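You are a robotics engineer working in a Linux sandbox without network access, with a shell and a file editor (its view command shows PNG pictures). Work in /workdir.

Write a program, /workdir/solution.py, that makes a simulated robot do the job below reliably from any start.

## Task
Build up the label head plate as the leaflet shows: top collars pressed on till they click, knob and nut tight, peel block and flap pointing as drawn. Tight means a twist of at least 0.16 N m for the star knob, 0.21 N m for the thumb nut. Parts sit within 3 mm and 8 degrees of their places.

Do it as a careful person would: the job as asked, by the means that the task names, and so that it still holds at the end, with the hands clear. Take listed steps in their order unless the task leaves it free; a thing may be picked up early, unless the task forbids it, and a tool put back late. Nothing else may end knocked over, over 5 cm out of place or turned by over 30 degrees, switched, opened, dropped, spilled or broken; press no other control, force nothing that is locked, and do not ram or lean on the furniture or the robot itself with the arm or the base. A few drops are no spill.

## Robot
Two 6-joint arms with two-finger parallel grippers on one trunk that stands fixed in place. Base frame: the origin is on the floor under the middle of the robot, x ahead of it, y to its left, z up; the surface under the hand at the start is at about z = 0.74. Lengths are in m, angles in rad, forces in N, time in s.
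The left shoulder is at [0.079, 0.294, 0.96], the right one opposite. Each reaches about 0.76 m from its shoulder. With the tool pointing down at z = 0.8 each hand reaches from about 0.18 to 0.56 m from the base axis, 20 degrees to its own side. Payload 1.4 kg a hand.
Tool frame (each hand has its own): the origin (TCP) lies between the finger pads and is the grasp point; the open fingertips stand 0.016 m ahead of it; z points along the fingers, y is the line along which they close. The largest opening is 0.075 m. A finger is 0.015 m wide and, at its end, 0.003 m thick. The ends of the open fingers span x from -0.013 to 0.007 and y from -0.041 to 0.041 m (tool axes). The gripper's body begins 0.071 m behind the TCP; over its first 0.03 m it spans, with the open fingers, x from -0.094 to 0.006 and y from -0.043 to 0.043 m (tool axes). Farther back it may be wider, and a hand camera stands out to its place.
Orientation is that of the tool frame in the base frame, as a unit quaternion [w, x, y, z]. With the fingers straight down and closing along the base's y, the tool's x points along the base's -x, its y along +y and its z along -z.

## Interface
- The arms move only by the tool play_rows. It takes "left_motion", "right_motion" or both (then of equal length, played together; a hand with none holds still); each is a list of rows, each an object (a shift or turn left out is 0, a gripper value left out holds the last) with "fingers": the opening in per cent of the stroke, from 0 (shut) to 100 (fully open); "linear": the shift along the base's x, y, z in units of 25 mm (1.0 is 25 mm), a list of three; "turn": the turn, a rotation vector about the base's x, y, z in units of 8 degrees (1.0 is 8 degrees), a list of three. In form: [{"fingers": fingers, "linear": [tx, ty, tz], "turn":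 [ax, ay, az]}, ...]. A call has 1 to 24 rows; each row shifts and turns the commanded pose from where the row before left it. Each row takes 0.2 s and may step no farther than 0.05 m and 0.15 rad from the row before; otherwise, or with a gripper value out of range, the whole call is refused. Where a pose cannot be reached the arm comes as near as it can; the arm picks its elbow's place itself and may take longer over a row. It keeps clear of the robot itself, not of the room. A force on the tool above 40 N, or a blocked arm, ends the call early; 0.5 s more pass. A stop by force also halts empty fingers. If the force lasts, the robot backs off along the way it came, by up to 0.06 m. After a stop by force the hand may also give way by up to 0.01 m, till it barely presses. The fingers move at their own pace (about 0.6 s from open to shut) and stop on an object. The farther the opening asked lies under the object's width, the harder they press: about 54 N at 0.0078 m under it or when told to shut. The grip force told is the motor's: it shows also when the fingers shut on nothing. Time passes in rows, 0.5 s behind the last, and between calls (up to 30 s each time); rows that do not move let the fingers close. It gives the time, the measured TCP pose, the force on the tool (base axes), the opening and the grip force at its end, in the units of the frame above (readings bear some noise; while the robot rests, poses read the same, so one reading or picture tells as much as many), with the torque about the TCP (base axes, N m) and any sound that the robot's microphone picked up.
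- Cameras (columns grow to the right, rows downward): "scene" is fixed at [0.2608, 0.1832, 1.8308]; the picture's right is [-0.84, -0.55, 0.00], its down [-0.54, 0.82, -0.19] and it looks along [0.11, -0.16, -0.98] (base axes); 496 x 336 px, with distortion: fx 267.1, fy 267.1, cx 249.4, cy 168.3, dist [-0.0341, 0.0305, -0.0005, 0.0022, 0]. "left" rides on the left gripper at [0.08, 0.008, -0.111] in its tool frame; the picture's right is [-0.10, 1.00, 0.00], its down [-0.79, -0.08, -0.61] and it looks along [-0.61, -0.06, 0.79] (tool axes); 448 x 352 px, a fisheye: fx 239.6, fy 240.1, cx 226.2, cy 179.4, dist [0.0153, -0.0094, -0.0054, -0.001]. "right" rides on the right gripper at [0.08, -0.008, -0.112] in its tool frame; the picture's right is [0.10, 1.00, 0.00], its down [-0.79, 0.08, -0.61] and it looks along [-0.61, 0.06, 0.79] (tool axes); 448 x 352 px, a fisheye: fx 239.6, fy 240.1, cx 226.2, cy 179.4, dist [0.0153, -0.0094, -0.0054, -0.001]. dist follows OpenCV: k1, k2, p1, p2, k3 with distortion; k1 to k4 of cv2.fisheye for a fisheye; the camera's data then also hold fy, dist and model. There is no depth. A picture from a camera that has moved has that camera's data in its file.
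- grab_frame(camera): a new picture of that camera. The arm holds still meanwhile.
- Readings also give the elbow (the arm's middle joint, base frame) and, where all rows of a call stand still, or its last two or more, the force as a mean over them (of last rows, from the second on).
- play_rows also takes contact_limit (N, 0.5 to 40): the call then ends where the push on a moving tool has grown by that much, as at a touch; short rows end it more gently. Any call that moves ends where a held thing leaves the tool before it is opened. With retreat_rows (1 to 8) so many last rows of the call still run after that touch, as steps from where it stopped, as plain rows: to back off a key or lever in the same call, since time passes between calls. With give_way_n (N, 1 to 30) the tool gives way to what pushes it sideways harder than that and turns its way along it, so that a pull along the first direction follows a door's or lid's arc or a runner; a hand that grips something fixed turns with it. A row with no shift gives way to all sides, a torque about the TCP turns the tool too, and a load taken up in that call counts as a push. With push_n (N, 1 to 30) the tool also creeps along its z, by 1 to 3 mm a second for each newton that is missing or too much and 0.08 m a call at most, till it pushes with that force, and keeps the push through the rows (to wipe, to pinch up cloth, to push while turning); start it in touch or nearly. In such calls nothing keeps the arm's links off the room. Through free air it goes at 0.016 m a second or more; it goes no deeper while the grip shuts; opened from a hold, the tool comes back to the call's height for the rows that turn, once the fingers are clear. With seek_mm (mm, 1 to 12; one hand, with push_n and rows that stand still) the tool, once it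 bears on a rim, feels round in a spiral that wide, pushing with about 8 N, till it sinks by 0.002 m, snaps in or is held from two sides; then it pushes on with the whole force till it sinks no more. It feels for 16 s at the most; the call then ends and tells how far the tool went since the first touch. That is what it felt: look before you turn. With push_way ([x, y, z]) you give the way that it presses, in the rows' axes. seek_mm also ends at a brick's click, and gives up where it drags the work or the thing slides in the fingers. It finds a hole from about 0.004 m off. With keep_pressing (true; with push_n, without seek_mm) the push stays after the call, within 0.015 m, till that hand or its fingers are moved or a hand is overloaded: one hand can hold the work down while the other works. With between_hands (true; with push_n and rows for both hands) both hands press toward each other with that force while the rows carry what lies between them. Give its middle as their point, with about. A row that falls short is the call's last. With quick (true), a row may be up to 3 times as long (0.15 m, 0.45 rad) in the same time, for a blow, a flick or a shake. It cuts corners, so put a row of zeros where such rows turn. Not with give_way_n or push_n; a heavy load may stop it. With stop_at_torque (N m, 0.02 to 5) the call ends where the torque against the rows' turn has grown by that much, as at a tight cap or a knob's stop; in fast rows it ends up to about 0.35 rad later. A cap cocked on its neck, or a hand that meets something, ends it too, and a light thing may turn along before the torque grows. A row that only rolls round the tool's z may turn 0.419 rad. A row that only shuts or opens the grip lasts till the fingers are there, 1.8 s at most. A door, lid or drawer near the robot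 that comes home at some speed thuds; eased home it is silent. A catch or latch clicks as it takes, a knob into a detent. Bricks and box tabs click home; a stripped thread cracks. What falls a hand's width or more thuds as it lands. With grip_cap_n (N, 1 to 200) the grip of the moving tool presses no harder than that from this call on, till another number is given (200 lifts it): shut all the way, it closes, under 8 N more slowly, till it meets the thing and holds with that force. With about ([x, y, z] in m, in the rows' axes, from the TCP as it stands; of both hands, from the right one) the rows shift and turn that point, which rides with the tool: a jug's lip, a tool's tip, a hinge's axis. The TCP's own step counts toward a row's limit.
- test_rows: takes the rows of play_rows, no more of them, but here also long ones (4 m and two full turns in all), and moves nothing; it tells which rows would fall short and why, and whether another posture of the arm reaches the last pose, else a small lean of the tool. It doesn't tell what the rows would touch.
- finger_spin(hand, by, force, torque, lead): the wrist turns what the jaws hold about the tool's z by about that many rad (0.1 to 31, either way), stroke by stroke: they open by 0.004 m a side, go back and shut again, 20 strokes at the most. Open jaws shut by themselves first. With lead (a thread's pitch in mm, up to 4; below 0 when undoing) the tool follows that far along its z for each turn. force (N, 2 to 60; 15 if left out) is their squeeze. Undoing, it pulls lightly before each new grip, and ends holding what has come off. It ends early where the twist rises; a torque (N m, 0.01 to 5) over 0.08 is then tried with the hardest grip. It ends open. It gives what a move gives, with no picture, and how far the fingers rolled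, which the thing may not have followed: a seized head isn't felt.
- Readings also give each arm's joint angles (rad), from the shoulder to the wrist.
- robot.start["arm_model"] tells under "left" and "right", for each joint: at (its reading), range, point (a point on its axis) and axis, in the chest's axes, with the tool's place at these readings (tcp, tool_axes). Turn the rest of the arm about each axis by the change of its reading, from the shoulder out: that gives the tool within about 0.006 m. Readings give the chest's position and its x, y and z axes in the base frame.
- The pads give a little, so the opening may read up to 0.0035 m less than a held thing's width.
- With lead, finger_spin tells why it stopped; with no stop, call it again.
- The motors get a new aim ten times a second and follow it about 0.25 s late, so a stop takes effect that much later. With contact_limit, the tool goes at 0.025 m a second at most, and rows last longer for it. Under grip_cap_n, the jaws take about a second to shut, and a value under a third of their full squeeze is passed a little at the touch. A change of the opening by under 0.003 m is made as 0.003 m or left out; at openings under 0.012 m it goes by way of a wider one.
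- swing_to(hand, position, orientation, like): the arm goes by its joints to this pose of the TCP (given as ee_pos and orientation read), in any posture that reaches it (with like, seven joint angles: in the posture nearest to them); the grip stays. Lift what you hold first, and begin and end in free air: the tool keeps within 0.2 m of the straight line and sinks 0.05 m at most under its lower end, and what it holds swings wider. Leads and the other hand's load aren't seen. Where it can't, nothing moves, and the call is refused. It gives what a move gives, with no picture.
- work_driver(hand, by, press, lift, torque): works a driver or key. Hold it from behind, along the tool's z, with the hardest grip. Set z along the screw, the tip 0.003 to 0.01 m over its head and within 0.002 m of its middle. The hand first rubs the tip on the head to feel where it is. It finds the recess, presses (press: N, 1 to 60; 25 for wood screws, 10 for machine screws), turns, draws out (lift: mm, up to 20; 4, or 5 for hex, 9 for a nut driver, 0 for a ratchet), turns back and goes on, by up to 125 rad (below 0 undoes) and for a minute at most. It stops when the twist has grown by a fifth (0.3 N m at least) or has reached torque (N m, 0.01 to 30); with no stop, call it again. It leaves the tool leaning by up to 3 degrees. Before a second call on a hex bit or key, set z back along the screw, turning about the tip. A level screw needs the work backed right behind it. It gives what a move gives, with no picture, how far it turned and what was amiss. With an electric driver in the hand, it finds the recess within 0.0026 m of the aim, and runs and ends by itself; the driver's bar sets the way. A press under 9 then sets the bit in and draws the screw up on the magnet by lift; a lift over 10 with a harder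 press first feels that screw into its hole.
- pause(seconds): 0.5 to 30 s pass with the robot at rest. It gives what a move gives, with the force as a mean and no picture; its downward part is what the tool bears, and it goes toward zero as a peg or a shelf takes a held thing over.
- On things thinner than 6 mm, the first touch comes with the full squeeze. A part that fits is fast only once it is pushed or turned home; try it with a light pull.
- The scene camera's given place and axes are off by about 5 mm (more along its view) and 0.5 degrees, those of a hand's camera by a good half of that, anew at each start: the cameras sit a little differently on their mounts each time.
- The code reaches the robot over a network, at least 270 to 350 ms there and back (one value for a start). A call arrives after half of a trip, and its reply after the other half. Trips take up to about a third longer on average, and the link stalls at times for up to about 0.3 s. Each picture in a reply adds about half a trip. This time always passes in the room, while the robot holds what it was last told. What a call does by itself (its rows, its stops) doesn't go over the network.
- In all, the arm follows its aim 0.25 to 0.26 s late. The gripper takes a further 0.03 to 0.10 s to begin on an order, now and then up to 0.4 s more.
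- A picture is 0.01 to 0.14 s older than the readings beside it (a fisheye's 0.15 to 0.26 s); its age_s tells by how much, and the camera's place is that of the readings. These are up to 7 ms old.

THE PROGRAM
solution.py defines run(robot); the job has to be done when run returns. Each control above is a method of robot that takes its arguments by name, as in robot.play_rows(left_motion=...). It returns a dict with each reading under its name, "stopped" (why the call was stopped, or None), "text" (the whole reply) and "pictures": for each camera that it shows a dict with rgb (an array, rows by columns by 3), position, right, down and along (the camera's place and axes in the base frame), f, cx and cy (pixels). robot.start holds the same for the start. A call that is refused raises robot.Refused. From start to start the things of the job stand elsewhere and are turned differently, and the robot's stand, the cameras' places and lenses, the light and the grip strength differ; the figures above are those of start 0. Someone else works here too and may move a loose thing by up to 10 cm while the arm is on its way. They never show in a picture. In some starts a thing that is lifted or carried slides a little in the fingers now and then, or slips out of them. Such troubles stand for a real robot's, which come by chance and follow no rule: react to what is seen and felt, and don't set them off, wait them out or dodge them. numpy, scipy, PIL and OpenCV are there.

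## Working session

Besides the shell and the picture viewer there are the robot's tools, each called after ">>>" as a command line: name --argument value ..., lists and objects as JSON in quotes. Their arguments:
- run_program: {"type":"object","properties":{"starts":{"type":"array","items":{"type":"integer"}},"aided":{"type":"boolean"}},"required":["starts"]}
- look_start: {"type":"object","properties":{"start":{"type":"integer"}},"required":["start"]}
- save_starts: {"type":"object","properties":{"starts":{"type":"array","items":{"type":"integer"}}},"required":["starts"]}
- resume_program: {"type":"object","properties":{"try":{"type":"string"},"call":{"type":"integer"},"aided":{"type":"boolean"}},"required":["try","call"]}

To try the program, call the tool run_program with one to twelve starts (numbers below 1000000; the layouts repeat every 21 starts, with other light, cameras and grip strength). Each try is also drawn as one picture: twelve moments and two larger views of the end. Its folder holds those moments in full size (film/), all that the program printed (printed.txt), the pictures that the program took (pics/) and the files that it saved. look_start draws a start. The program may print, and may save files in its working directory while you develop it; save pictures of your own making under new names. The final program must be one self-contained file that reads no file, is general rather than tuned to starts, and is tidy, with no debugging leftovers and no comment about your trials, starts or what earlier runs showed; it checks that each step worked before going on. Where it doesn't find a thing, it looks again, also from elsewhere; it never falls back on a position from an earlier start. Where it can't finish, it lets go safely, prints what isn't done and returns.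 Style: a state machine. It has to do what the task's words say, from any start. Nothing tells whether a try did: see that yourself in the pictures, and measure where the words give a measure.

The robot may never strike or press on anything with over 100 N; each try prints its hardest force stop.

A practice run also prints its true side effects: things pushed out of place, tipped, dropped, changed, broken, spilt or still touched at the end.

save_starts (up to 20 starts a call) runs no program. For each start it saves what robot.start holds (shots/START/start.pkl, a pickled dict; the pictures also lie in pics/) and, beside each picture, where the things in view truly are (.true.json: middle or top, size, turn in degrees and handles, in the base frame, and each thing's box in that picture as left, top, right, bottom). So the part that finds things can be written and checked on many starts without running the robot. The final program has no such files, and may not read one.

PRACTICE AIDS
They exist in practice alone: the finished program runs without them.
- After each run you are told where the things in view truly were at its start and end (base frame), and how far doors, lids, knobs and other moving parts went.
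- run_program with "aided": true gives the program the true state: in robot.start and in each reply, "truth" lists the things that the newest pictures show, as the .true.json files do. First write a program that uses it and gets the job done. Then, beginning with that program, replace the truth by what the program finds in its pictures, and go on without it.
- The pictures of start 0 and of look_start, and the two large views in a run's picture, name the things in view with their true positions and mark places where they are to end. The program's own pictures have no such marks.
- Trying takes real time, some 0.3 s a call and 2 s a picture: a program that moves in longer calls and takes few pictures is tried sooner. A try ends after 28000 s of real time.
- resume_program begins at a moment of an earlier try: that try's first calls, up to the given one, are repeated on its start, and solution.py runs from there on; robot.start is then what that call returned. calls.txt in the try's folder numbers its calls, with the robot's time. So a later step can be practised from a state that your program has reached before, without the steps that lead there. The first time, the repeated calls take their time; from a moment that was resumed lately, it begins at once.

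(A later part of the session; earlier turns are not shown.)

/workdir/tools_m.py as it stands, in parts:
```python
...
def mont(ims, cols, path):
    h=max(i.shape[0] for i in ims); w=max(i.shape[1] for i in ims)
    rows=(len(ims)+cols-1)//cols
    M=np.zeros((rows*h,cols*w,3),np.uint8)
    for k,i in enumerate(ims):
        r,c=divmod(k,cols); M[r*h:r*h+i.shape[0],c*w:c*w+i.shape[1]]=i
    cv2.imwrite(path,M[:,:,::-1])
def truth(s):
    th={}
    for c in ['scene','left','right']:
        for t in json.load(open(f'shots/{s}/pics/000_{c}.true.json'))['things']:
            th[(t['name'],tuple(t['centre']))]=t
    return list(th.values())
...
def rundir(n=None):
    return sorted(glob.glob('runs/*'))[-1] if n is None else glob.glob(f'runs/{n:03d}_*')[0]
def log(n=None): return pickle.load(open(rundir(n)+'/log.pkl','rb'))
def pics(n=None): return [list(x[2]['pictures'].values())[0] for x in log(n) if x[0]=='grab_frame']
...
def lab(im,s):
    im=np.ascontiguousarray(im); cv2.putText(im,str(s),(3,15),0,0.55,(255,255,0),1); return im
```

```bash
cd /workdir && cat tools_m.py dev/base.py dev/pf.py
```

```text
import pickle, numpy as np, cv2, json
def load(s): return pickle.load(open(f'shots/{s}/start.pkl','rb'))
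def mont(ims, cols, path):
    h=max(i.shape[0] for i in ims); w=max(i.shape[1] for i in ims)
    rows=(len(ims)+cols-1)//cols
    M=np.zeros((rows*h,cols*w,3),np.uint8)
    for k,i in enumerate(ims):
        r,c=divmod(k,cols); M[r*h:r*h+i.shape[0],c*w:c*w+i.shape[1]]=i
    cv2.imwrite(path,M[:,:,::-1])
def truth(s):
    th={}
    for c in ['scene','left','right']:
        for t in json.load(open(f'shots/{s}/pics/000_{c}.true.json'))['things']:
            th[(t['name'],tuple(t['centre']))]=t
    return list(th.values())
def ray(p,uv):
    uv=np.array(uv,float).reshape(-1,1,2)
    K=np.array([[p['f'],0,p['cx']],[0,p.get('fy',p['f']),p['cy']],[0,0,1]])
    if p.get('model')=='fisheye': n=cv2.fisheye.undistortPoints(uv,K,np.array(p['dist'],float)).reshape(-1,2)
    else: n=cv2.undistortPoints(uv,K,np.array(p.get('dist',np.zeros(5)),float)).reshape(-1,2)
    return n[:,:1]*np.array(p['right'])+n[:,1:]*np.array(p['down'])+np.array(p['along'])
def onz(p,uv,z):
    d=ray(p,uv); o=np.array(p['position']); return o+d*((z-o[2])/d[:,2:3])
def proj(p,P):
    P=np.asarray(P,float); sh=P.shape[:-1]
    d=P.reshape(-1,3)-np.array(p['position'])
    x,y,z=d@np.array(p['right']),d@np.array(p['down']),d@np.array(p['along'])
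    k=p['dist']
    if p['model']=='fisheye':
        r=np.hypot(x,y)+1e-12; t=np.arctan2(r,z); t2=t*t
        s=t*(1+t2*(k[0]+t2*(k[1]+t2*(k[2]+t2*k[3]))))/r
        u,v=x*s,y*s
    else:
        a,b=x/z,y/z; r2=a*a+b*b; s=1+r2*(k[0]+r2*(k[1]+r2*k[4]))
        u=a*s+2*k[2]*a*b+k[3]*(r2+2*a*a); v=b*s+k[2]*(r2+2*b*b)+2*k[3]*a*b
    return np.stack([u*p['f']+p['cx'],v*p['fy']+p['cy']],-1).reshape(sh+(2,))
def rect(p,o,ex,ey,w,h,res):
    X,Y=np.meshgrid((np.arange(int(w/res))+.5)*res-w/2,(np.arange(int(h/res))+.5)*res-h/2)
    uv=proj(p,np.array(o)+X[...,None]*np.array(ex)+Y[...,None]*np.array(ey)).astype(np.float32)
    return cv2.remap(p['rgb'],uv[...,0],uv[...,1],cv2.INTER_CUBIC)
def gain(im,q=99):
    return np.clip(im*(245/np.percentile(im,q)),0,255).astype(np.uint8)
import glob
def rundir(n=None):
    return sorted(glob.glob('runs/*'))[-1] if n is None else glob.glob(f'runs/{n:03d}_*')[0]
def log(n=None): return pickle.load(open(rundir(n)+'/log.pkl','rb'))
def pics(n=None): return [list(x[2]['pictures'].values())[0] for x in log(n) if x[0]=='grab_frame']
def up(im,f): return cv2.resize(im,None,fx=f,fy=f,interpolation=cv2.INTER_CUBIC)
def gam(im,g=0.6): return (255*(im/255.)**g).astype(np.uint8)
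def lab(im,s):
    im=np.ascontiguousarray(im); cv2.putText(im,str(s),(3,15),0,0.55,(255,255,0),1); return im
import numpy as np, pickle
from scipy.spatial.transform import Rotation as Rot
np.set_printoptions(precision=4,suppress=True,linewidth=160)
DOWN=np.array([[-1,0,0],[0,1,0],[0,0,-1.]])
def quat(R):
    x,y,z,w=Rot.from_matrix(R).as_quat(); return [w,x,y,z]
def mat(q): return Rot.from_quat([q[1],q[2],q[3],q[0]]).as_matrix()
def ori(yaw=0,pitch=0):
    return Rot.from_euler('z',yaw,degrees=True).as_matrix()@Rot.from_euler('y',-pitch,degrees=True).as_matrix()@DOWN
class Rec:
    def __init__(s,robot): s.r=robot; s.log=[('start',{},robot.start)]; s.start=robot.start; s.Refused=robot.Refused
    def __getattr__(s,n):
        f=getattr(s.r,n)
        def g(**k):
            r=f(**k); s.log.append((n,k,r)); return r
        return g
    def save(s): pickle.dump(s.log,open('log.pkl','wb'))
def run(robot):
    r=Rec(robot)
    try: main(r)
    finally: r.save()
def swing(r,hand,p,R):
    try: return r.swing_to(hand=hand,position=list(map(float,p)),orientation=quat(R))
    except r.Refused as e: print('refused',p,e)
def rows(d,n,turn=(0,0,0),fingers=None):
    row={'linear':[float(v)/0.025/n for v in d],'turn':[float(v)/np.radians(8)/n for v in turn]}
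    if fingers is not None: row['fingers']=fingers
    return [dict(row) for _ in range(n)]
CAM={'right':np.array([0.08,-0.008,-0.112]),'left':np.array([0.08,0.008,-0.111])}
def camshot(r,hand,cam,R):
    a=swing(r,hand,np.array(cam)-R@CAM[hand],R)
    if a:
        r.pause(seconds=0.5); return r.grab_frame(camera=hand)
import sys; sys.path.insert(0,'/workdir')
from tools_m import *
from scipy.spatial.transform import Rotation as Rot
from scipy.optimize import least_squares
from scipy.ndimage import map_coordinates, gaussian_filter1d
np.set_printoptions(precision=3,suppress=True,linewidth=170)
def Rz(a): c,s=np.cos(a),np.sin(a); return np.array([[c,-s,0],[s,c,0],[0,0,1]])
def camR(p):
    R=np.stack([p['right'],p['down'],p['along']],1); u,_,v=np.linalg.svd(R); return u@v
def withpose(p,R,t):
    q=dict(p); q['position']=t; q['right'],q['down'],q['along']=R.T; return q
def toplate(p,xy,yaw):
    Q=Rz(np.radians(yaw)).T; return withpose(p,Q@camR(p),Q@(np.array(p['position'])-[xy[0],xy[1],0.74]))
def pert(p,x): return withpose(p,Rot.from_rotvec(x[3:]).as_matrix()@camR(p),np.array(p['position'])+x[:3])
def samp(im,uv):
    return cv2.remap(im,uv[...,0].astype(np.float32),uv[...,1].astype(np.float32),cv2.INTER_LINEAR,borderMode=cv2.BORDER_REPLICATE)
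GR=np.array([[58,250],[70,232],[160,138],[172,138],[168,270],[280,270],[280,150],[294,148],[382,250],[360,352],[80,352]])
def valid(p,uv,side='right'):
    g=GR.copy()
    if side=='left': g=np.array([[78,250],[90,235],[162,144],[177,146],[178,262],[286,262],[286,138],[298,138],[388,236],[370,352],[100,352]])
    m=np.zeros((352,448),np.uint8); cv2.circle(m,(226,179),240,1,-1); m[:3]=m[-3:]=0; m[:,:3]=m[:,-3:]=0
    cv2.fillPoly(m,[g],0); m=cv2.erode(m,np.ones((5,5),np.uint8))
    return samp(m.astype(np.float32),uv.reshape(-1,1,2))[:,0]>0.99
def outline(p,T,step=0.004):
    P=[];N=[];Z=[]
    c=np.array(p['position'])
    for n,h,l in (((1,0),.15,.085),((-1,0),.15,.085),((0,1),.085,.15),((0,-1),.085,.15)):
        n=np.array([*n,0.]); t=np.array([-n[1],n[0],0]); s=np.arange(-l+0.004,l-0.003,step)
        top=c@n<h
        P.append(n*h+s[:,None]*t+[0,0,T*top]); N.append(np.tile(n,(len(s),1))); Z.append(np.full(len(s),top))
    return np.vstack(P),np.vstack(N),np.concatenate(Z)
def edges(p,P,N,L,side='right'):
    uv=proj(p,P); t=proj(p,P+np.cross([0,0,1],N)*1e-3)-uv; t/=np.linalg.norm(t,axis=1)[:,None]
    n=np.stack([t[:,1],-t[:,0]],1); n*=np.sign(((proj(p,P+N*1e-3)-uv)*n).sum(1))[:,None]
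    im=p['rgb'].astype(np.float32); f=im[...,1]-0.6*im[...,0]-0.4*im[...,2]
    if L<4: f=f+0.35*im[...,1]
    s=np.arange(-L-3,L+3.01,0.5)
    pr=np.mean([samp(f,uv[:,None]+s[None,:,None]*n[:,None]+k*t[:,None]) for k in(-1.5,-.5,.5,1.5)],0)
    g=gaussian_filter1d(pr,2,axis=1,order=1)*2
    k=g[:,6:-6].argmax(1)+6; i=np.arange(len(k)); a,b,c=g[i,k-1],g[i,k],g[i,k+1]
    o=s[k]+0.25*(a-c)/np.minimum(a-2*b+c,-1e-6)
    m=uv+np.clip(o,-L,L)[:,None]*n
    ok=(b>2.5)&(abs(o)<L)&valid(p,m,side)&valid(p,uv,side)
    return m,n,ok
def fitplate(p0,T,side='right',blobs=None,Ls=(30,20,10,5,3,3)):
    x=np.zeros(6)
    for L in Ls:
        p=pert(p0,x); P,N,Z=outline(p,T); m,n,ok=edges(p,P,N,L,side)
        B=[] if blobs is None or L>5 else findblobs(p,blobs,T,side)
        def res(x):
            q=pert(p0,x); r=[((proj(q,P[ok])-m[ok])*n[ok]).sum(1)/(0.1*L+0.1),x/([0.015]*3+[0.1]*3)]
            for k,uv in B: r.append((proj(q,np.array([*blobs[k][:2],T]))-uv)/0.15)
            return np.concatenate(r)
        s=least_squares(res,x,loss='cauchy',x_scale=[0.001]*3+[0.005]*3); x=s.x
    return pert(p0,x),x,(P[ok],Z[ok],m[ok],n[ok],B),s
def findblobs(p,blobs,T,side):
    out=[]
    for k,(x,y,w,h) in enumerate(blobs):
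        if not valid(p,proj(p,np.array([[x+a*w/2,y+b*h/2,T] for a in(-1,1) for b in(-1,1)])),side).all(): continue
        im=rect(p,[x,y,T],[1,0,0],[0,1,0],w,h,0.0004).astype(float).mean(2)
        rim=np.concatenate([im[0],im[-1],im[:,0],im[:,-1]]); bg=np.median(rim)
        if np.abs(rim-bg).max()>0.3*(im.max()-bg): continue
        W=np.clip(im-bg-0.1*(im.max()-bg),0,None); Y,X=np.mgrid[:im.shape[0],:im.shape[1]]
        c=np.array([((X+.5)*W).sum(),((Y+.5)*W).sum()])/W.sum()*0.0004-[w/2,h/2]
        out.append((k,proj(p,np.array([x+c[0],y+c[1],T]))))
    return out
def views(path):
    L=pickle.load(open(path+'/log.pkl','rb')); out=[]; last=None
    for n,k,r in L:
        if 't' in r: last=r
        if n=='grab_frame': out.append((k['camera'],r['pictures'][k['camera']],last))
    return out,L[0][2]
BL=np.array([[-0.0912,0.02875,.022,.024],[0.0048,0.0274,.022,.024],[-0.0513,-0.0611,.022,.024]])
class Kin:
    def __init__(s,m):
        J=[0,1,3,4,5,6]; s.q0=np.array(m['at'])[J]; s.P=np.array(m['point'])[J]+[0,0,0.96]; s.A=np.array(m['axis'])[J]
        s.A/=np.linalg.norm(s.A,axis=1)[:,None]; s.t=np.array(m['tcp'])+[0,0,0.96]; u,_,v=np.linalg.svd(np.array(m['tool_axes']).T); s.R=u@v; s.rng=np.array(m['range'])[J]
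    def fk(s,q,full=False):
        R=np.eye(3); t=np.zeros(3); Ps=[];As=[]
        for i in range(6):
            Ps.append(R@s.P[i]+t); As.append(R@s.A[i])
            E=Rot.from_rotvec(s.A[i]*(q[i]-s.q0[i])).as_matrix(); t=t+R@(s.P[i]-E@s.P[i]); R=R@E
        if full: return R@s.R,R@s.t+t,np.array(Ps),np.array(As)
        return R@s.R,R@s.t+t
def mat(q): return Rot.from_quat([q[1],q[2],q[3],q[0]]).as_matrix()
def joints(rd,h): return np.array(rd[h+'_joint angles'])[[0,1,3,4,5,6]]
```

View /workdir/start0/pics/000_scene.png

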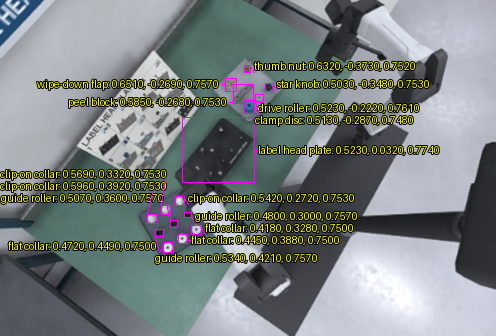

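```bash
cd /workdir && ls -lat tmp | head -50; ls runs/010_start2 runs/010_start2/pics | head -40; cat shots/0/pics/000_scene.true.json | head -c 2500
```

```text
total 149816
-rw-r--r-- 1 agent agent     7342 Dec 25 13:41 g.py
drwxr-xr-x 2 agent agent     4096 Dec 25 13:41 .
drwxr-xr-x 9 agent agent     4096 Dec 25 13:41 ..
-rw-r--r-- 1 agent agent  1981203 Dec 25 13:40 a.png
-rw-r--r-- 1 agent agent   732508 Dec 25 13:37 b.png
-rw-r--r-- 1 agent agent 71308809 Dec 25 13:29 cal2.pkl
-rw-r--r-- 1 agent agent 71308775 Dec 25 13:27 cal1.pkl
-rw-r--r-- 1 agent agent   701131 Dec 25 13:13 l3.png
-rw-r--r-- 1 agent agent  2543431 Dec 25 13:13 h1.png
-rw-r--r-- 1 agent agent  1986002 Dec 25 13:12 sc2.png
-rw-r--r-- 1 agent agent  2821910 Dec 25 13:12 sc1.png
runs/010_start2:
calls.txt
film
film.png
log.pkl
pics
printed.txt
solution.py

runs/010_start2/pics:
000_left.json
000_left.png
000_right.json
000_right.png
000_scene.json
000_scene.png
003_right.json
003_right.png
006_right.json
006_right.png
008_right.json
008_right.png
011_right.json
011_right.png
{"time_s": 0.0, "things": [{"name": "label head plate", "centre": [0.523, 0.032, 0.774], "size": [0.3, 0.17, 0.068], "yaw": -94.0, "tilt": 0, "foot_top_z": [0.74, 0.808], "box": [182, 117, 254, 182]}, {"name": "flat collar", "centre": [0.472, 0.449, 0.75], "size": [0.036, 0.036, 0.012], "yaw": -114.0, "tilt": 0, "foot_top_z": [0.744, 0.756], "box": [163, 242, 173, 252]}, {"name": "guide roller", "centre": [0.534, 0.421, 0.757], "size": [0.023, 0.023, 0.026], "yaw": -114.0, "tilt": 0, "foot_top_z": [0.744, 0.77], "box": [155, 229, 163, 236]}, {"name": "flat collar", "centre": [0.445, 0.388, 0.75], "size": [0.036, 0.036, 0.012], "yaw": -114.0, "tilt": 0, "foot_top_z": [0.744, 0.756], "box": [178, 234, 187, 243]}, {"name": "guide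 roller", "centre": [0.507, 0.36, 0.757], "size": [0.023, 0.023, 0.026], "yaw": -114.0, "tilt": 0, "foot_top_z": [0.744, 0.77], "box": [170, 220, 177, 227]}, {"name": "flat collar", "centre": [0.418, 0.328, 0.75], "size": [0.036, 0.036, 0.012], "yaw": -114.0, "tilt": 0, "foot_top_z": [0.744, 0.756], "box": [191, 225, 201, 234]}, {"name": "guide roller", "centre": [0.48, 0.3, 0.757], "size": [0.023, 0.023, 0.026], "yaw": -114.0, "tilt": 0, "foot_top_z": [0.744, 0.77], "box": [184, 212, 191, 217]}, {"name": "drive roller", "centre": [0.523, -0.222, 0.761], "size": [0.044, 0.044, 0.034], "yaw": -99.0, "tilt": 0, "foot_top_z": [0.744, 0.778], "box": [244, 100, 254, 113]}, {"name": "clamp disc", "centre": [0.513, -0.287, 0.748], "size": [0.034, 0.034, 0.009], "yaw": -99.0, "tilt": 0, "foot_top_z": [0.744, 0.753], "box": [255, 94, 263, 102]}, {"name": "peel block", "centre": [0.585, -0.268, 0.753], "size": [0.107, 0.024, 0.018], "yaw": -99.0, "tilt": 0, "foot_top_z": [0.744, 0.762], "box": [233, 84, 253, 103]}, {"name": "wipe-down flap", "centre": [0.651, -0.269, 0.757], "size": [0.061, 0.022, 0.026], "yaw": -99.0, "tilt": 0, "foot_top_z": [0.744, 0.77], "box": [225, 78, 236, 91]}, {"name": "clip-on collar", "centre": [0.596, 0.392, 0.753], "size": [0.036, 0.036, 0.019], "yaw": -24.0, "tilt": 0, "foot_top_z": [0.744, 0.763], "box": [147, 214, 157, 223]}, {"name": "clip-on collar", "centre": [0.569, 0.332, 0.753], "size": [0.036, 0.036, 0.019], "yaw": -24.0, "tilt": 0, "foot_top_z": [0.744, 0.763], "box": [161, 205, 170, 214]}, {"name": "clip-on collar", "centre": [0.542, 0.272, 0.753], "size": [0.036, 0.036, 0.019], "yaw": -24.0, "tilt": 0, "foot_top_z": [0.744, 0.763], "box": [175, 196, 184, 205]}, {"name": "star knob", "centre": [0.503, -
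```

View /workdir/tmp/l3.png

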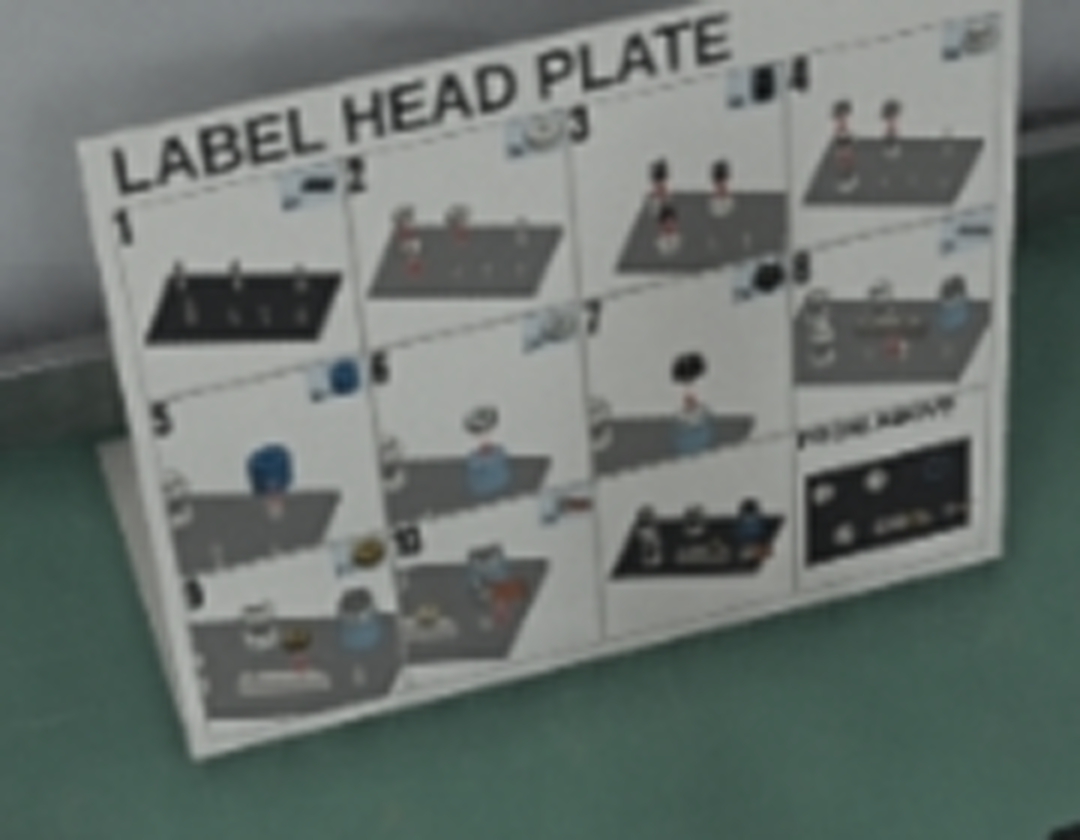

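```bash
cd /workdir && python3 -c "
from tools_m import *
for n in (3,4,5,6,7,9,10):
    try: print(n,len(pics(n)))
    except Exception as e: print(n,e, len(glob.glob(rundir(n)+'/pics/*.png')))
P=pics(9); mont([lab(p['rgb'],i) for i,p in enumerate(P[:12])],4,'tmp/a.png')
"
```

```text
3 0 13
4 0 8
5 8
6 0
7 29
9 4
10 4
```

```bash
cd /workdir && python3 -c "
from tools_m import *
P=pics(7); mont([lab(p['rgb'],i) for i,p in enumerate(P)][::2][:16],4,'tmp/a.png')
"; ls runs/006_start3/pics runs/005_start3/pics runs/004_start3/pics | grep png | tr '\n' ' '
```

```text
000_left.png 000_right.png 000_scene.png 003_right.png 007_right.png 010_right.png 014_right.png 017_right.png 000_left.png 000_right.png 000_scene.png 004_right.png 008_right.png 011_right.png 015_right.png 018_right.png 022_right.png 025_right.png 029_right.png 000_left.png 000_right.png 000_scene.png 
```

View /workdir/tmp/a.png

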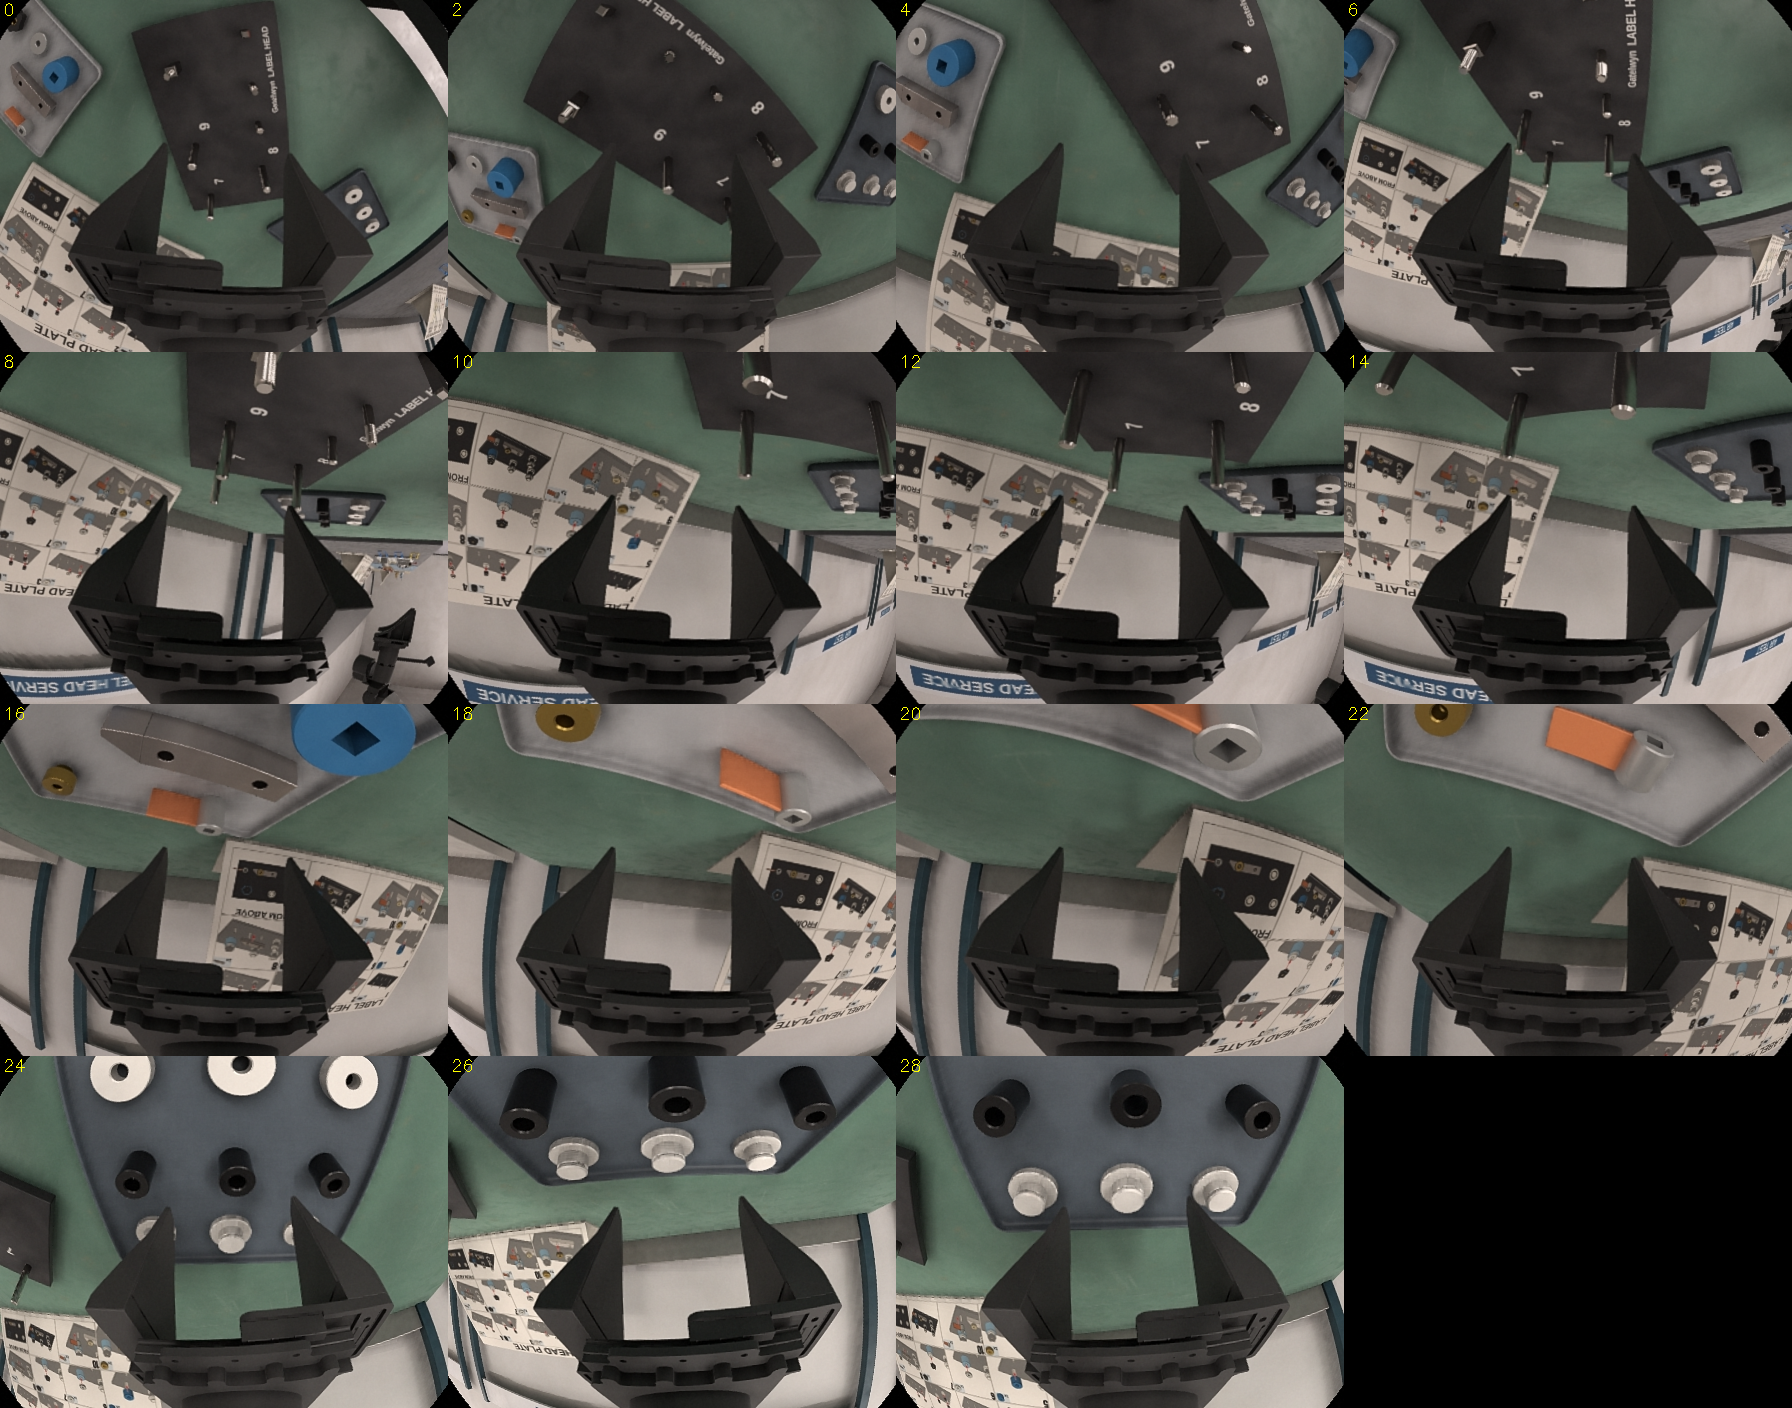

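```bash
cd /workdir && python3 -c "
from tools_m import *
L=log(9)
for n,k,r in L[1:8]:
    print(n, {a:b for a,b in r.items() if a not in('pictures','truth','text')})
    if n=='grab_frame':
        p=list(r['pictures'].values())[0]; print({a:b for a,b in p.items() if a!='rgb'}); break
print(L[0][2]['arm_model']['right'])
for s in range(20):
    T=truth(s); o={}
    for t in T:
        c=t['centre']; rl=np.hypot(c[0]-.06,c[1]-.3); rr=np.hypot(c[0]-.06,c[1]+.3)
        o.setdefault(t['name'].split()[0][:5],[]).append('%d/%d'%(rl*100,rr*100))
    p=[t for t in T if 'plate' in t['name']]
    print(s,(p[0]['centre'][:2],p[0]['yaw']) if p else None,' '.join(k+':'+','.join(sorted(set(v))) for k,v in sorted(o.items()) if k in('flat','guide','clip-','drive','clamp','star','peel','thumb','wipe-')))
"
```

```text
swing_to {'stopped': None, 't': 1.1, 'left_ee_pos': [0.292, 0.4137, 0.9624], 'left_orientation': [-0.002, -0.002, 1.0, 0.007], 'left_ft_force': [-0.3, -0.2, -0.8], 'left_moment': [0.02, -0.02, 0.0], 'left_finger_gap': 0.0749, 'left_grasp_force': 0.0, 'left_joint angles': [-0.384, 0.101, 0.0, 1.789, 1.248, 1.585, -0.38], 'left_elbow': [0.103, 0.3169, 1.2231], 'right_ee_pos': [0.3828, -0.2281, 0.8874], 'right_orientation': [-0.002, -0.307, 0.952, 0.001], 'right_ft_force': [4.3, 1.0, 1.6], 'right_moment': [-0.02, 0.08, -0.07], 'right_finger_gap': 0.0749, 'right_grasp_force': 0.1, 'right_joint angles': [0.265, 0.433, 0.0, 1.669, 1.045, 1.569, -0.358], 'right_elbow': [0.186, -0.266, 1.2001], 'chest position': [0.0002, 0.0, 0.96], 'chest axes': [[1.0, 0.0, 0.0], [0.0, 1.0, 0.0], [0.0, 0.0, 1.0]]}
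play_rows {'stopped': None, 't': 3.5, 'left_ee_pos': [0.292, 0.4136, 0.9624], 'left_orientation': [-0.002, -0.002, 1.0, 0.007], 'left_ft_force': [-0.4, -0.3, 0.3], 'left_moment': [-0.01, 0.01, 0.01], 'left_finger_gap': 0.0749, 'left_grasp_force': 0.0, 'left_joint angles': [-0.384, 0.101, 0.0, 1.789, 1.248, 1.585, -0.38], 'left_elbow': [0.103, 0.3169, 1.2231], 'right_ee_pos': [0.3833, -0.2271, 0.7867], 'right_orientation': [0.002, -0.308, 0.951, 0.001], 'right_ft_force': [0.0, -0.2, 2.0], 'right_moment': [-0.04, 0.04, -0.03], 'right_finger_gap': 0.0449, 'right_grasp_force': 0.1, 'right_joint angles': [0.267, 0.599, 0.0, 1.854, 0.684, 1.569, -0.36], 'right_elbow': [0.223, -0.2549, 1.1781], "right joints allow a turn about the tool's z of": [2.443, -1.745], 'chest position': [0.0002, 0.0, 0.96], 'chest axes': [[1.0, 0.0, 0.0], [0.0, 1.0, 0.0], [0.0, 0.0, 1.0]]}
grab_frame {'stopped': None, 'taken': ''}
{'position': array([ 0.3236, -0.2798,  0.8987]), 'right': array([-6.624e-01,  7.491e-01, -6.000e-04]), 'down': array([0.5904, 0.5225, 0.6151]), 'along': array([ 0.4611,  0.4071, -0.7884]), 'f': 239.6, 'cx': 226.2, 'cy': 179.4, 'fy': 240.1, 'dist': array([ 0.0153, -0.0094, -0.0054, -0.001 ]), 'model': 'fisheye', 'age_s': 0.217}
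{'at': [0.21276, 0.1494, 0.0, 1.5221, 1.47166, 1.56765, 0.21433], 'range': [[-2.58309, 3.01942], [-1.53589, 2.05949], [0.0, 0.0], [0.03491, 3.05433], [-1.53589, 1.53589], [0.03491, 3.10669], [-2.05949, 2.05949]], 'point': [[0.06, -0.3, -0.0409], [0.0795, -0.2958, 0.0], [0.0795, -0.2958, 0.0], [0.1179, -0.2875, 0.2611], [0.3621, -0.2347, 0.2961], [0.4006, -0.2264, 0.2221], [0.3619, -0.2346, 0.1868]], 'axis': [[0.0, 0.0, 1.0], [-0.2112, 0.9774, 0.0], [0.0, 0.0, 0.0], [-0.2112, 0.9774, 0.0], [-0.2112, 0.9774, 0.0], [-0.9774, -0.2112, 0.0014], [-0.0021, 0.0028, -1.0]], 'slides': [False, False, False, False, False, False, False], 'tcp': [0.3177, -0.2342, 0.0559], 'tool_axes': [[-1.0, 0.0016, 0.0021], [0.0016, 1.0, 0.0028], [-0.0021, 0.0028, -1.0]]}
0 ([0.523, 0.032], -94.0) clamp:74/45 clip-:48/74,51/81,54/87 drive:69/46 flat:35/72,39/78,43/85 guide:42/73,45/79,48/86 peel:77/52 star:78/44 thumb:88/57 wipe-:82/59
1 ([0.549, 0.026], -98.0) clamp:68/35 clip-:44/71,45/77,47/83 drive:63/37 flat:30/66,32/72,35/79 guide:37/68,38/74,41/81 peel:71/43 star:73/34 thumb:82/47 wipe-:75/49
2 ([0.424, -0.135], -139.0) clamp:82/39 clip-:52/62,52/68,53/74 drive:78/40 flat:39/56,39/62,39/68 guide:45/65,46/59,46/71 peel:85/46 star:86/39 thumb:96/52 wipe-:90/52
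3 ([0.388, -0.161], -6.0) clamp:75/27 clip-:54/71,57/68,60/65 drive:69/25 flat:42/60,45/56,50/52 guide:48/65,51/62,55/59 peel:75/32 star:81/30 thumb:86/41 wipe-:77/38
4 ([0.386, -0.171], -169.0) clamp:81/36 clip-:48/63,50/58,53/54 drive:75/32 flat:35/55,38/49,42/44 guide:42/59,44/54,47/49 peel:80/40 star:87/39 thumb:91/50 wipe-:81/46
5 ([0.52, -0.035], -82.0) clamp:76/38 clip-:48/68,50/75,53/81 drive:70/37 flat:35/66,38/72,41/79 guide:41/67,44/73,47/80 peel:76/44 star:81/40 thumb:87/53 wipe-:79/51
6 ([0.525, 0.066], -90.0) clamp:73/44 clip-:55/83,57/88,58/94 drive:67/43 flat:42/75,43/81,46/87 guide:49/79,50/84,52/90 peel:74/50 star:79/45 thumb:85/58 wipe-:76/56
7 ([0.354, -0.184], 156.0) clamp:86/36 clip-:55/69,55/74,56/63 drive:80/34 flat:41/62,42/56,42/68 guide:48/65,48/71,49/59 peel:86/41 star:91/39 thumb:98/51 wipe-:89/47
8 ([0.547, -0.031], 86.0) clamp:75/37 clip-:55/79,55/83,57/75 drive:70/37 flat:41/74,42/69,44/64 guide:48/79,49/74,50/69 peel:77/44 star:80/38 thumb:89/51 wipe-:81/50
9 ([0.573, 0.031], -11.0) clamp:76/41 clip-:55/75,56/80,57/86 drive:69/38 flat:41/68,42/74,44/80 guide:48/71,49/77,51/83 peel:73/45 star:82/45 thumb:83/56 wipe-:73/51
10 ([0.334, -0.187], -15.0) clamp:84/34 clip-:48/70,51/66,55/63 drive:78/32 flat:36/58,40/54,45/51 guide:42/64,46/60,50/57 peel:85/39 star:89/37 thumb:97/49 wipe-:88/45
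11 ([0.447, -0.141], -174.0) clamp:86/42 clip-:56/63,56/69,58/75 drive:80/40 flat:42/58,43/65,45/71 guide:49/60,50/67,51/73 peel:86/47 star:92/46 thumb:97/57 wipe-:88/53
12 ([0.363, -0.194], -10.0) clamp:86/33 clip-:46/63,50/61,55/59 drive:79/27 flat:36/52,41/48,47/46 guide:41/57,46/54,51/52 peel:81/33 star:92/39 thumb:90/45 wipe-:80/36
13 ([0.613, -0.034], 9.0) clamp:81/45 clip-:49/80,52/78,56/76 drive:75/40 flat:37/68,41/65,46/63 guide:43/74,47/71,51/70 peel:78/48 star:87/50 thumb:88/59 wipe-:77/52
14 ([0.328, -0.18], -148.0) clamp:84/37 clip-:43/58,43/64,44/52 drive:81/38 flat:30/54,30/60,31/47 guide:37/55,37/62,38/49 peel:88/44 star:88/38 thumb:99/51 wipe-:94/51
15 ([0.4, -0.192], 1.0) clamp:80/33 clip-:48/65,54/65,59/65 drive:76/35 flat:41/52,47/51,54/51 guide:44/59,50/58,56/58 peel:84/40 star:84/33 thumb:95/46 wipe-:89/47
16 ([0.42, -0.145], 14.0) clamp:79/32 clip-:51/75,52/70,53/66 drive:73/30 flat:37/67,38/61,41/56 guide:44/71,45/66,47/61 peel:79/37 star:85/35 thumb:90/47 wipe-:81/43
17 ([0.461, -0.176], 11.0) clamp:85/42 clip-:49/68,51/64,54/60 drive:79/39 flat:36/58,39/53,43/49 guide:42/63,45/58,49/54 peel:85/47 star:91/45 thumb:96/57 wipe-:87/53
18 ([0.456, -0.154], -163.0) clamp:83/40 clip-:50/58,50/64,51/70 drive:79/41 flat:36/53,37/60,38/66 guide:43/55,43/62,44/68 peel:87/47 star:87/41 thumb:98/54 wipe-:91/54
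19 ([0.359, -0.191], -162.0) clamp:87/45 clip-:44/48,45/55,46/61 drive:81/43 flat:30/48,31/54,33/61 guide:37/47,38/54,40/61 peel:88/51 star:92/47 thumb:100/60 wipe-:91/57
```

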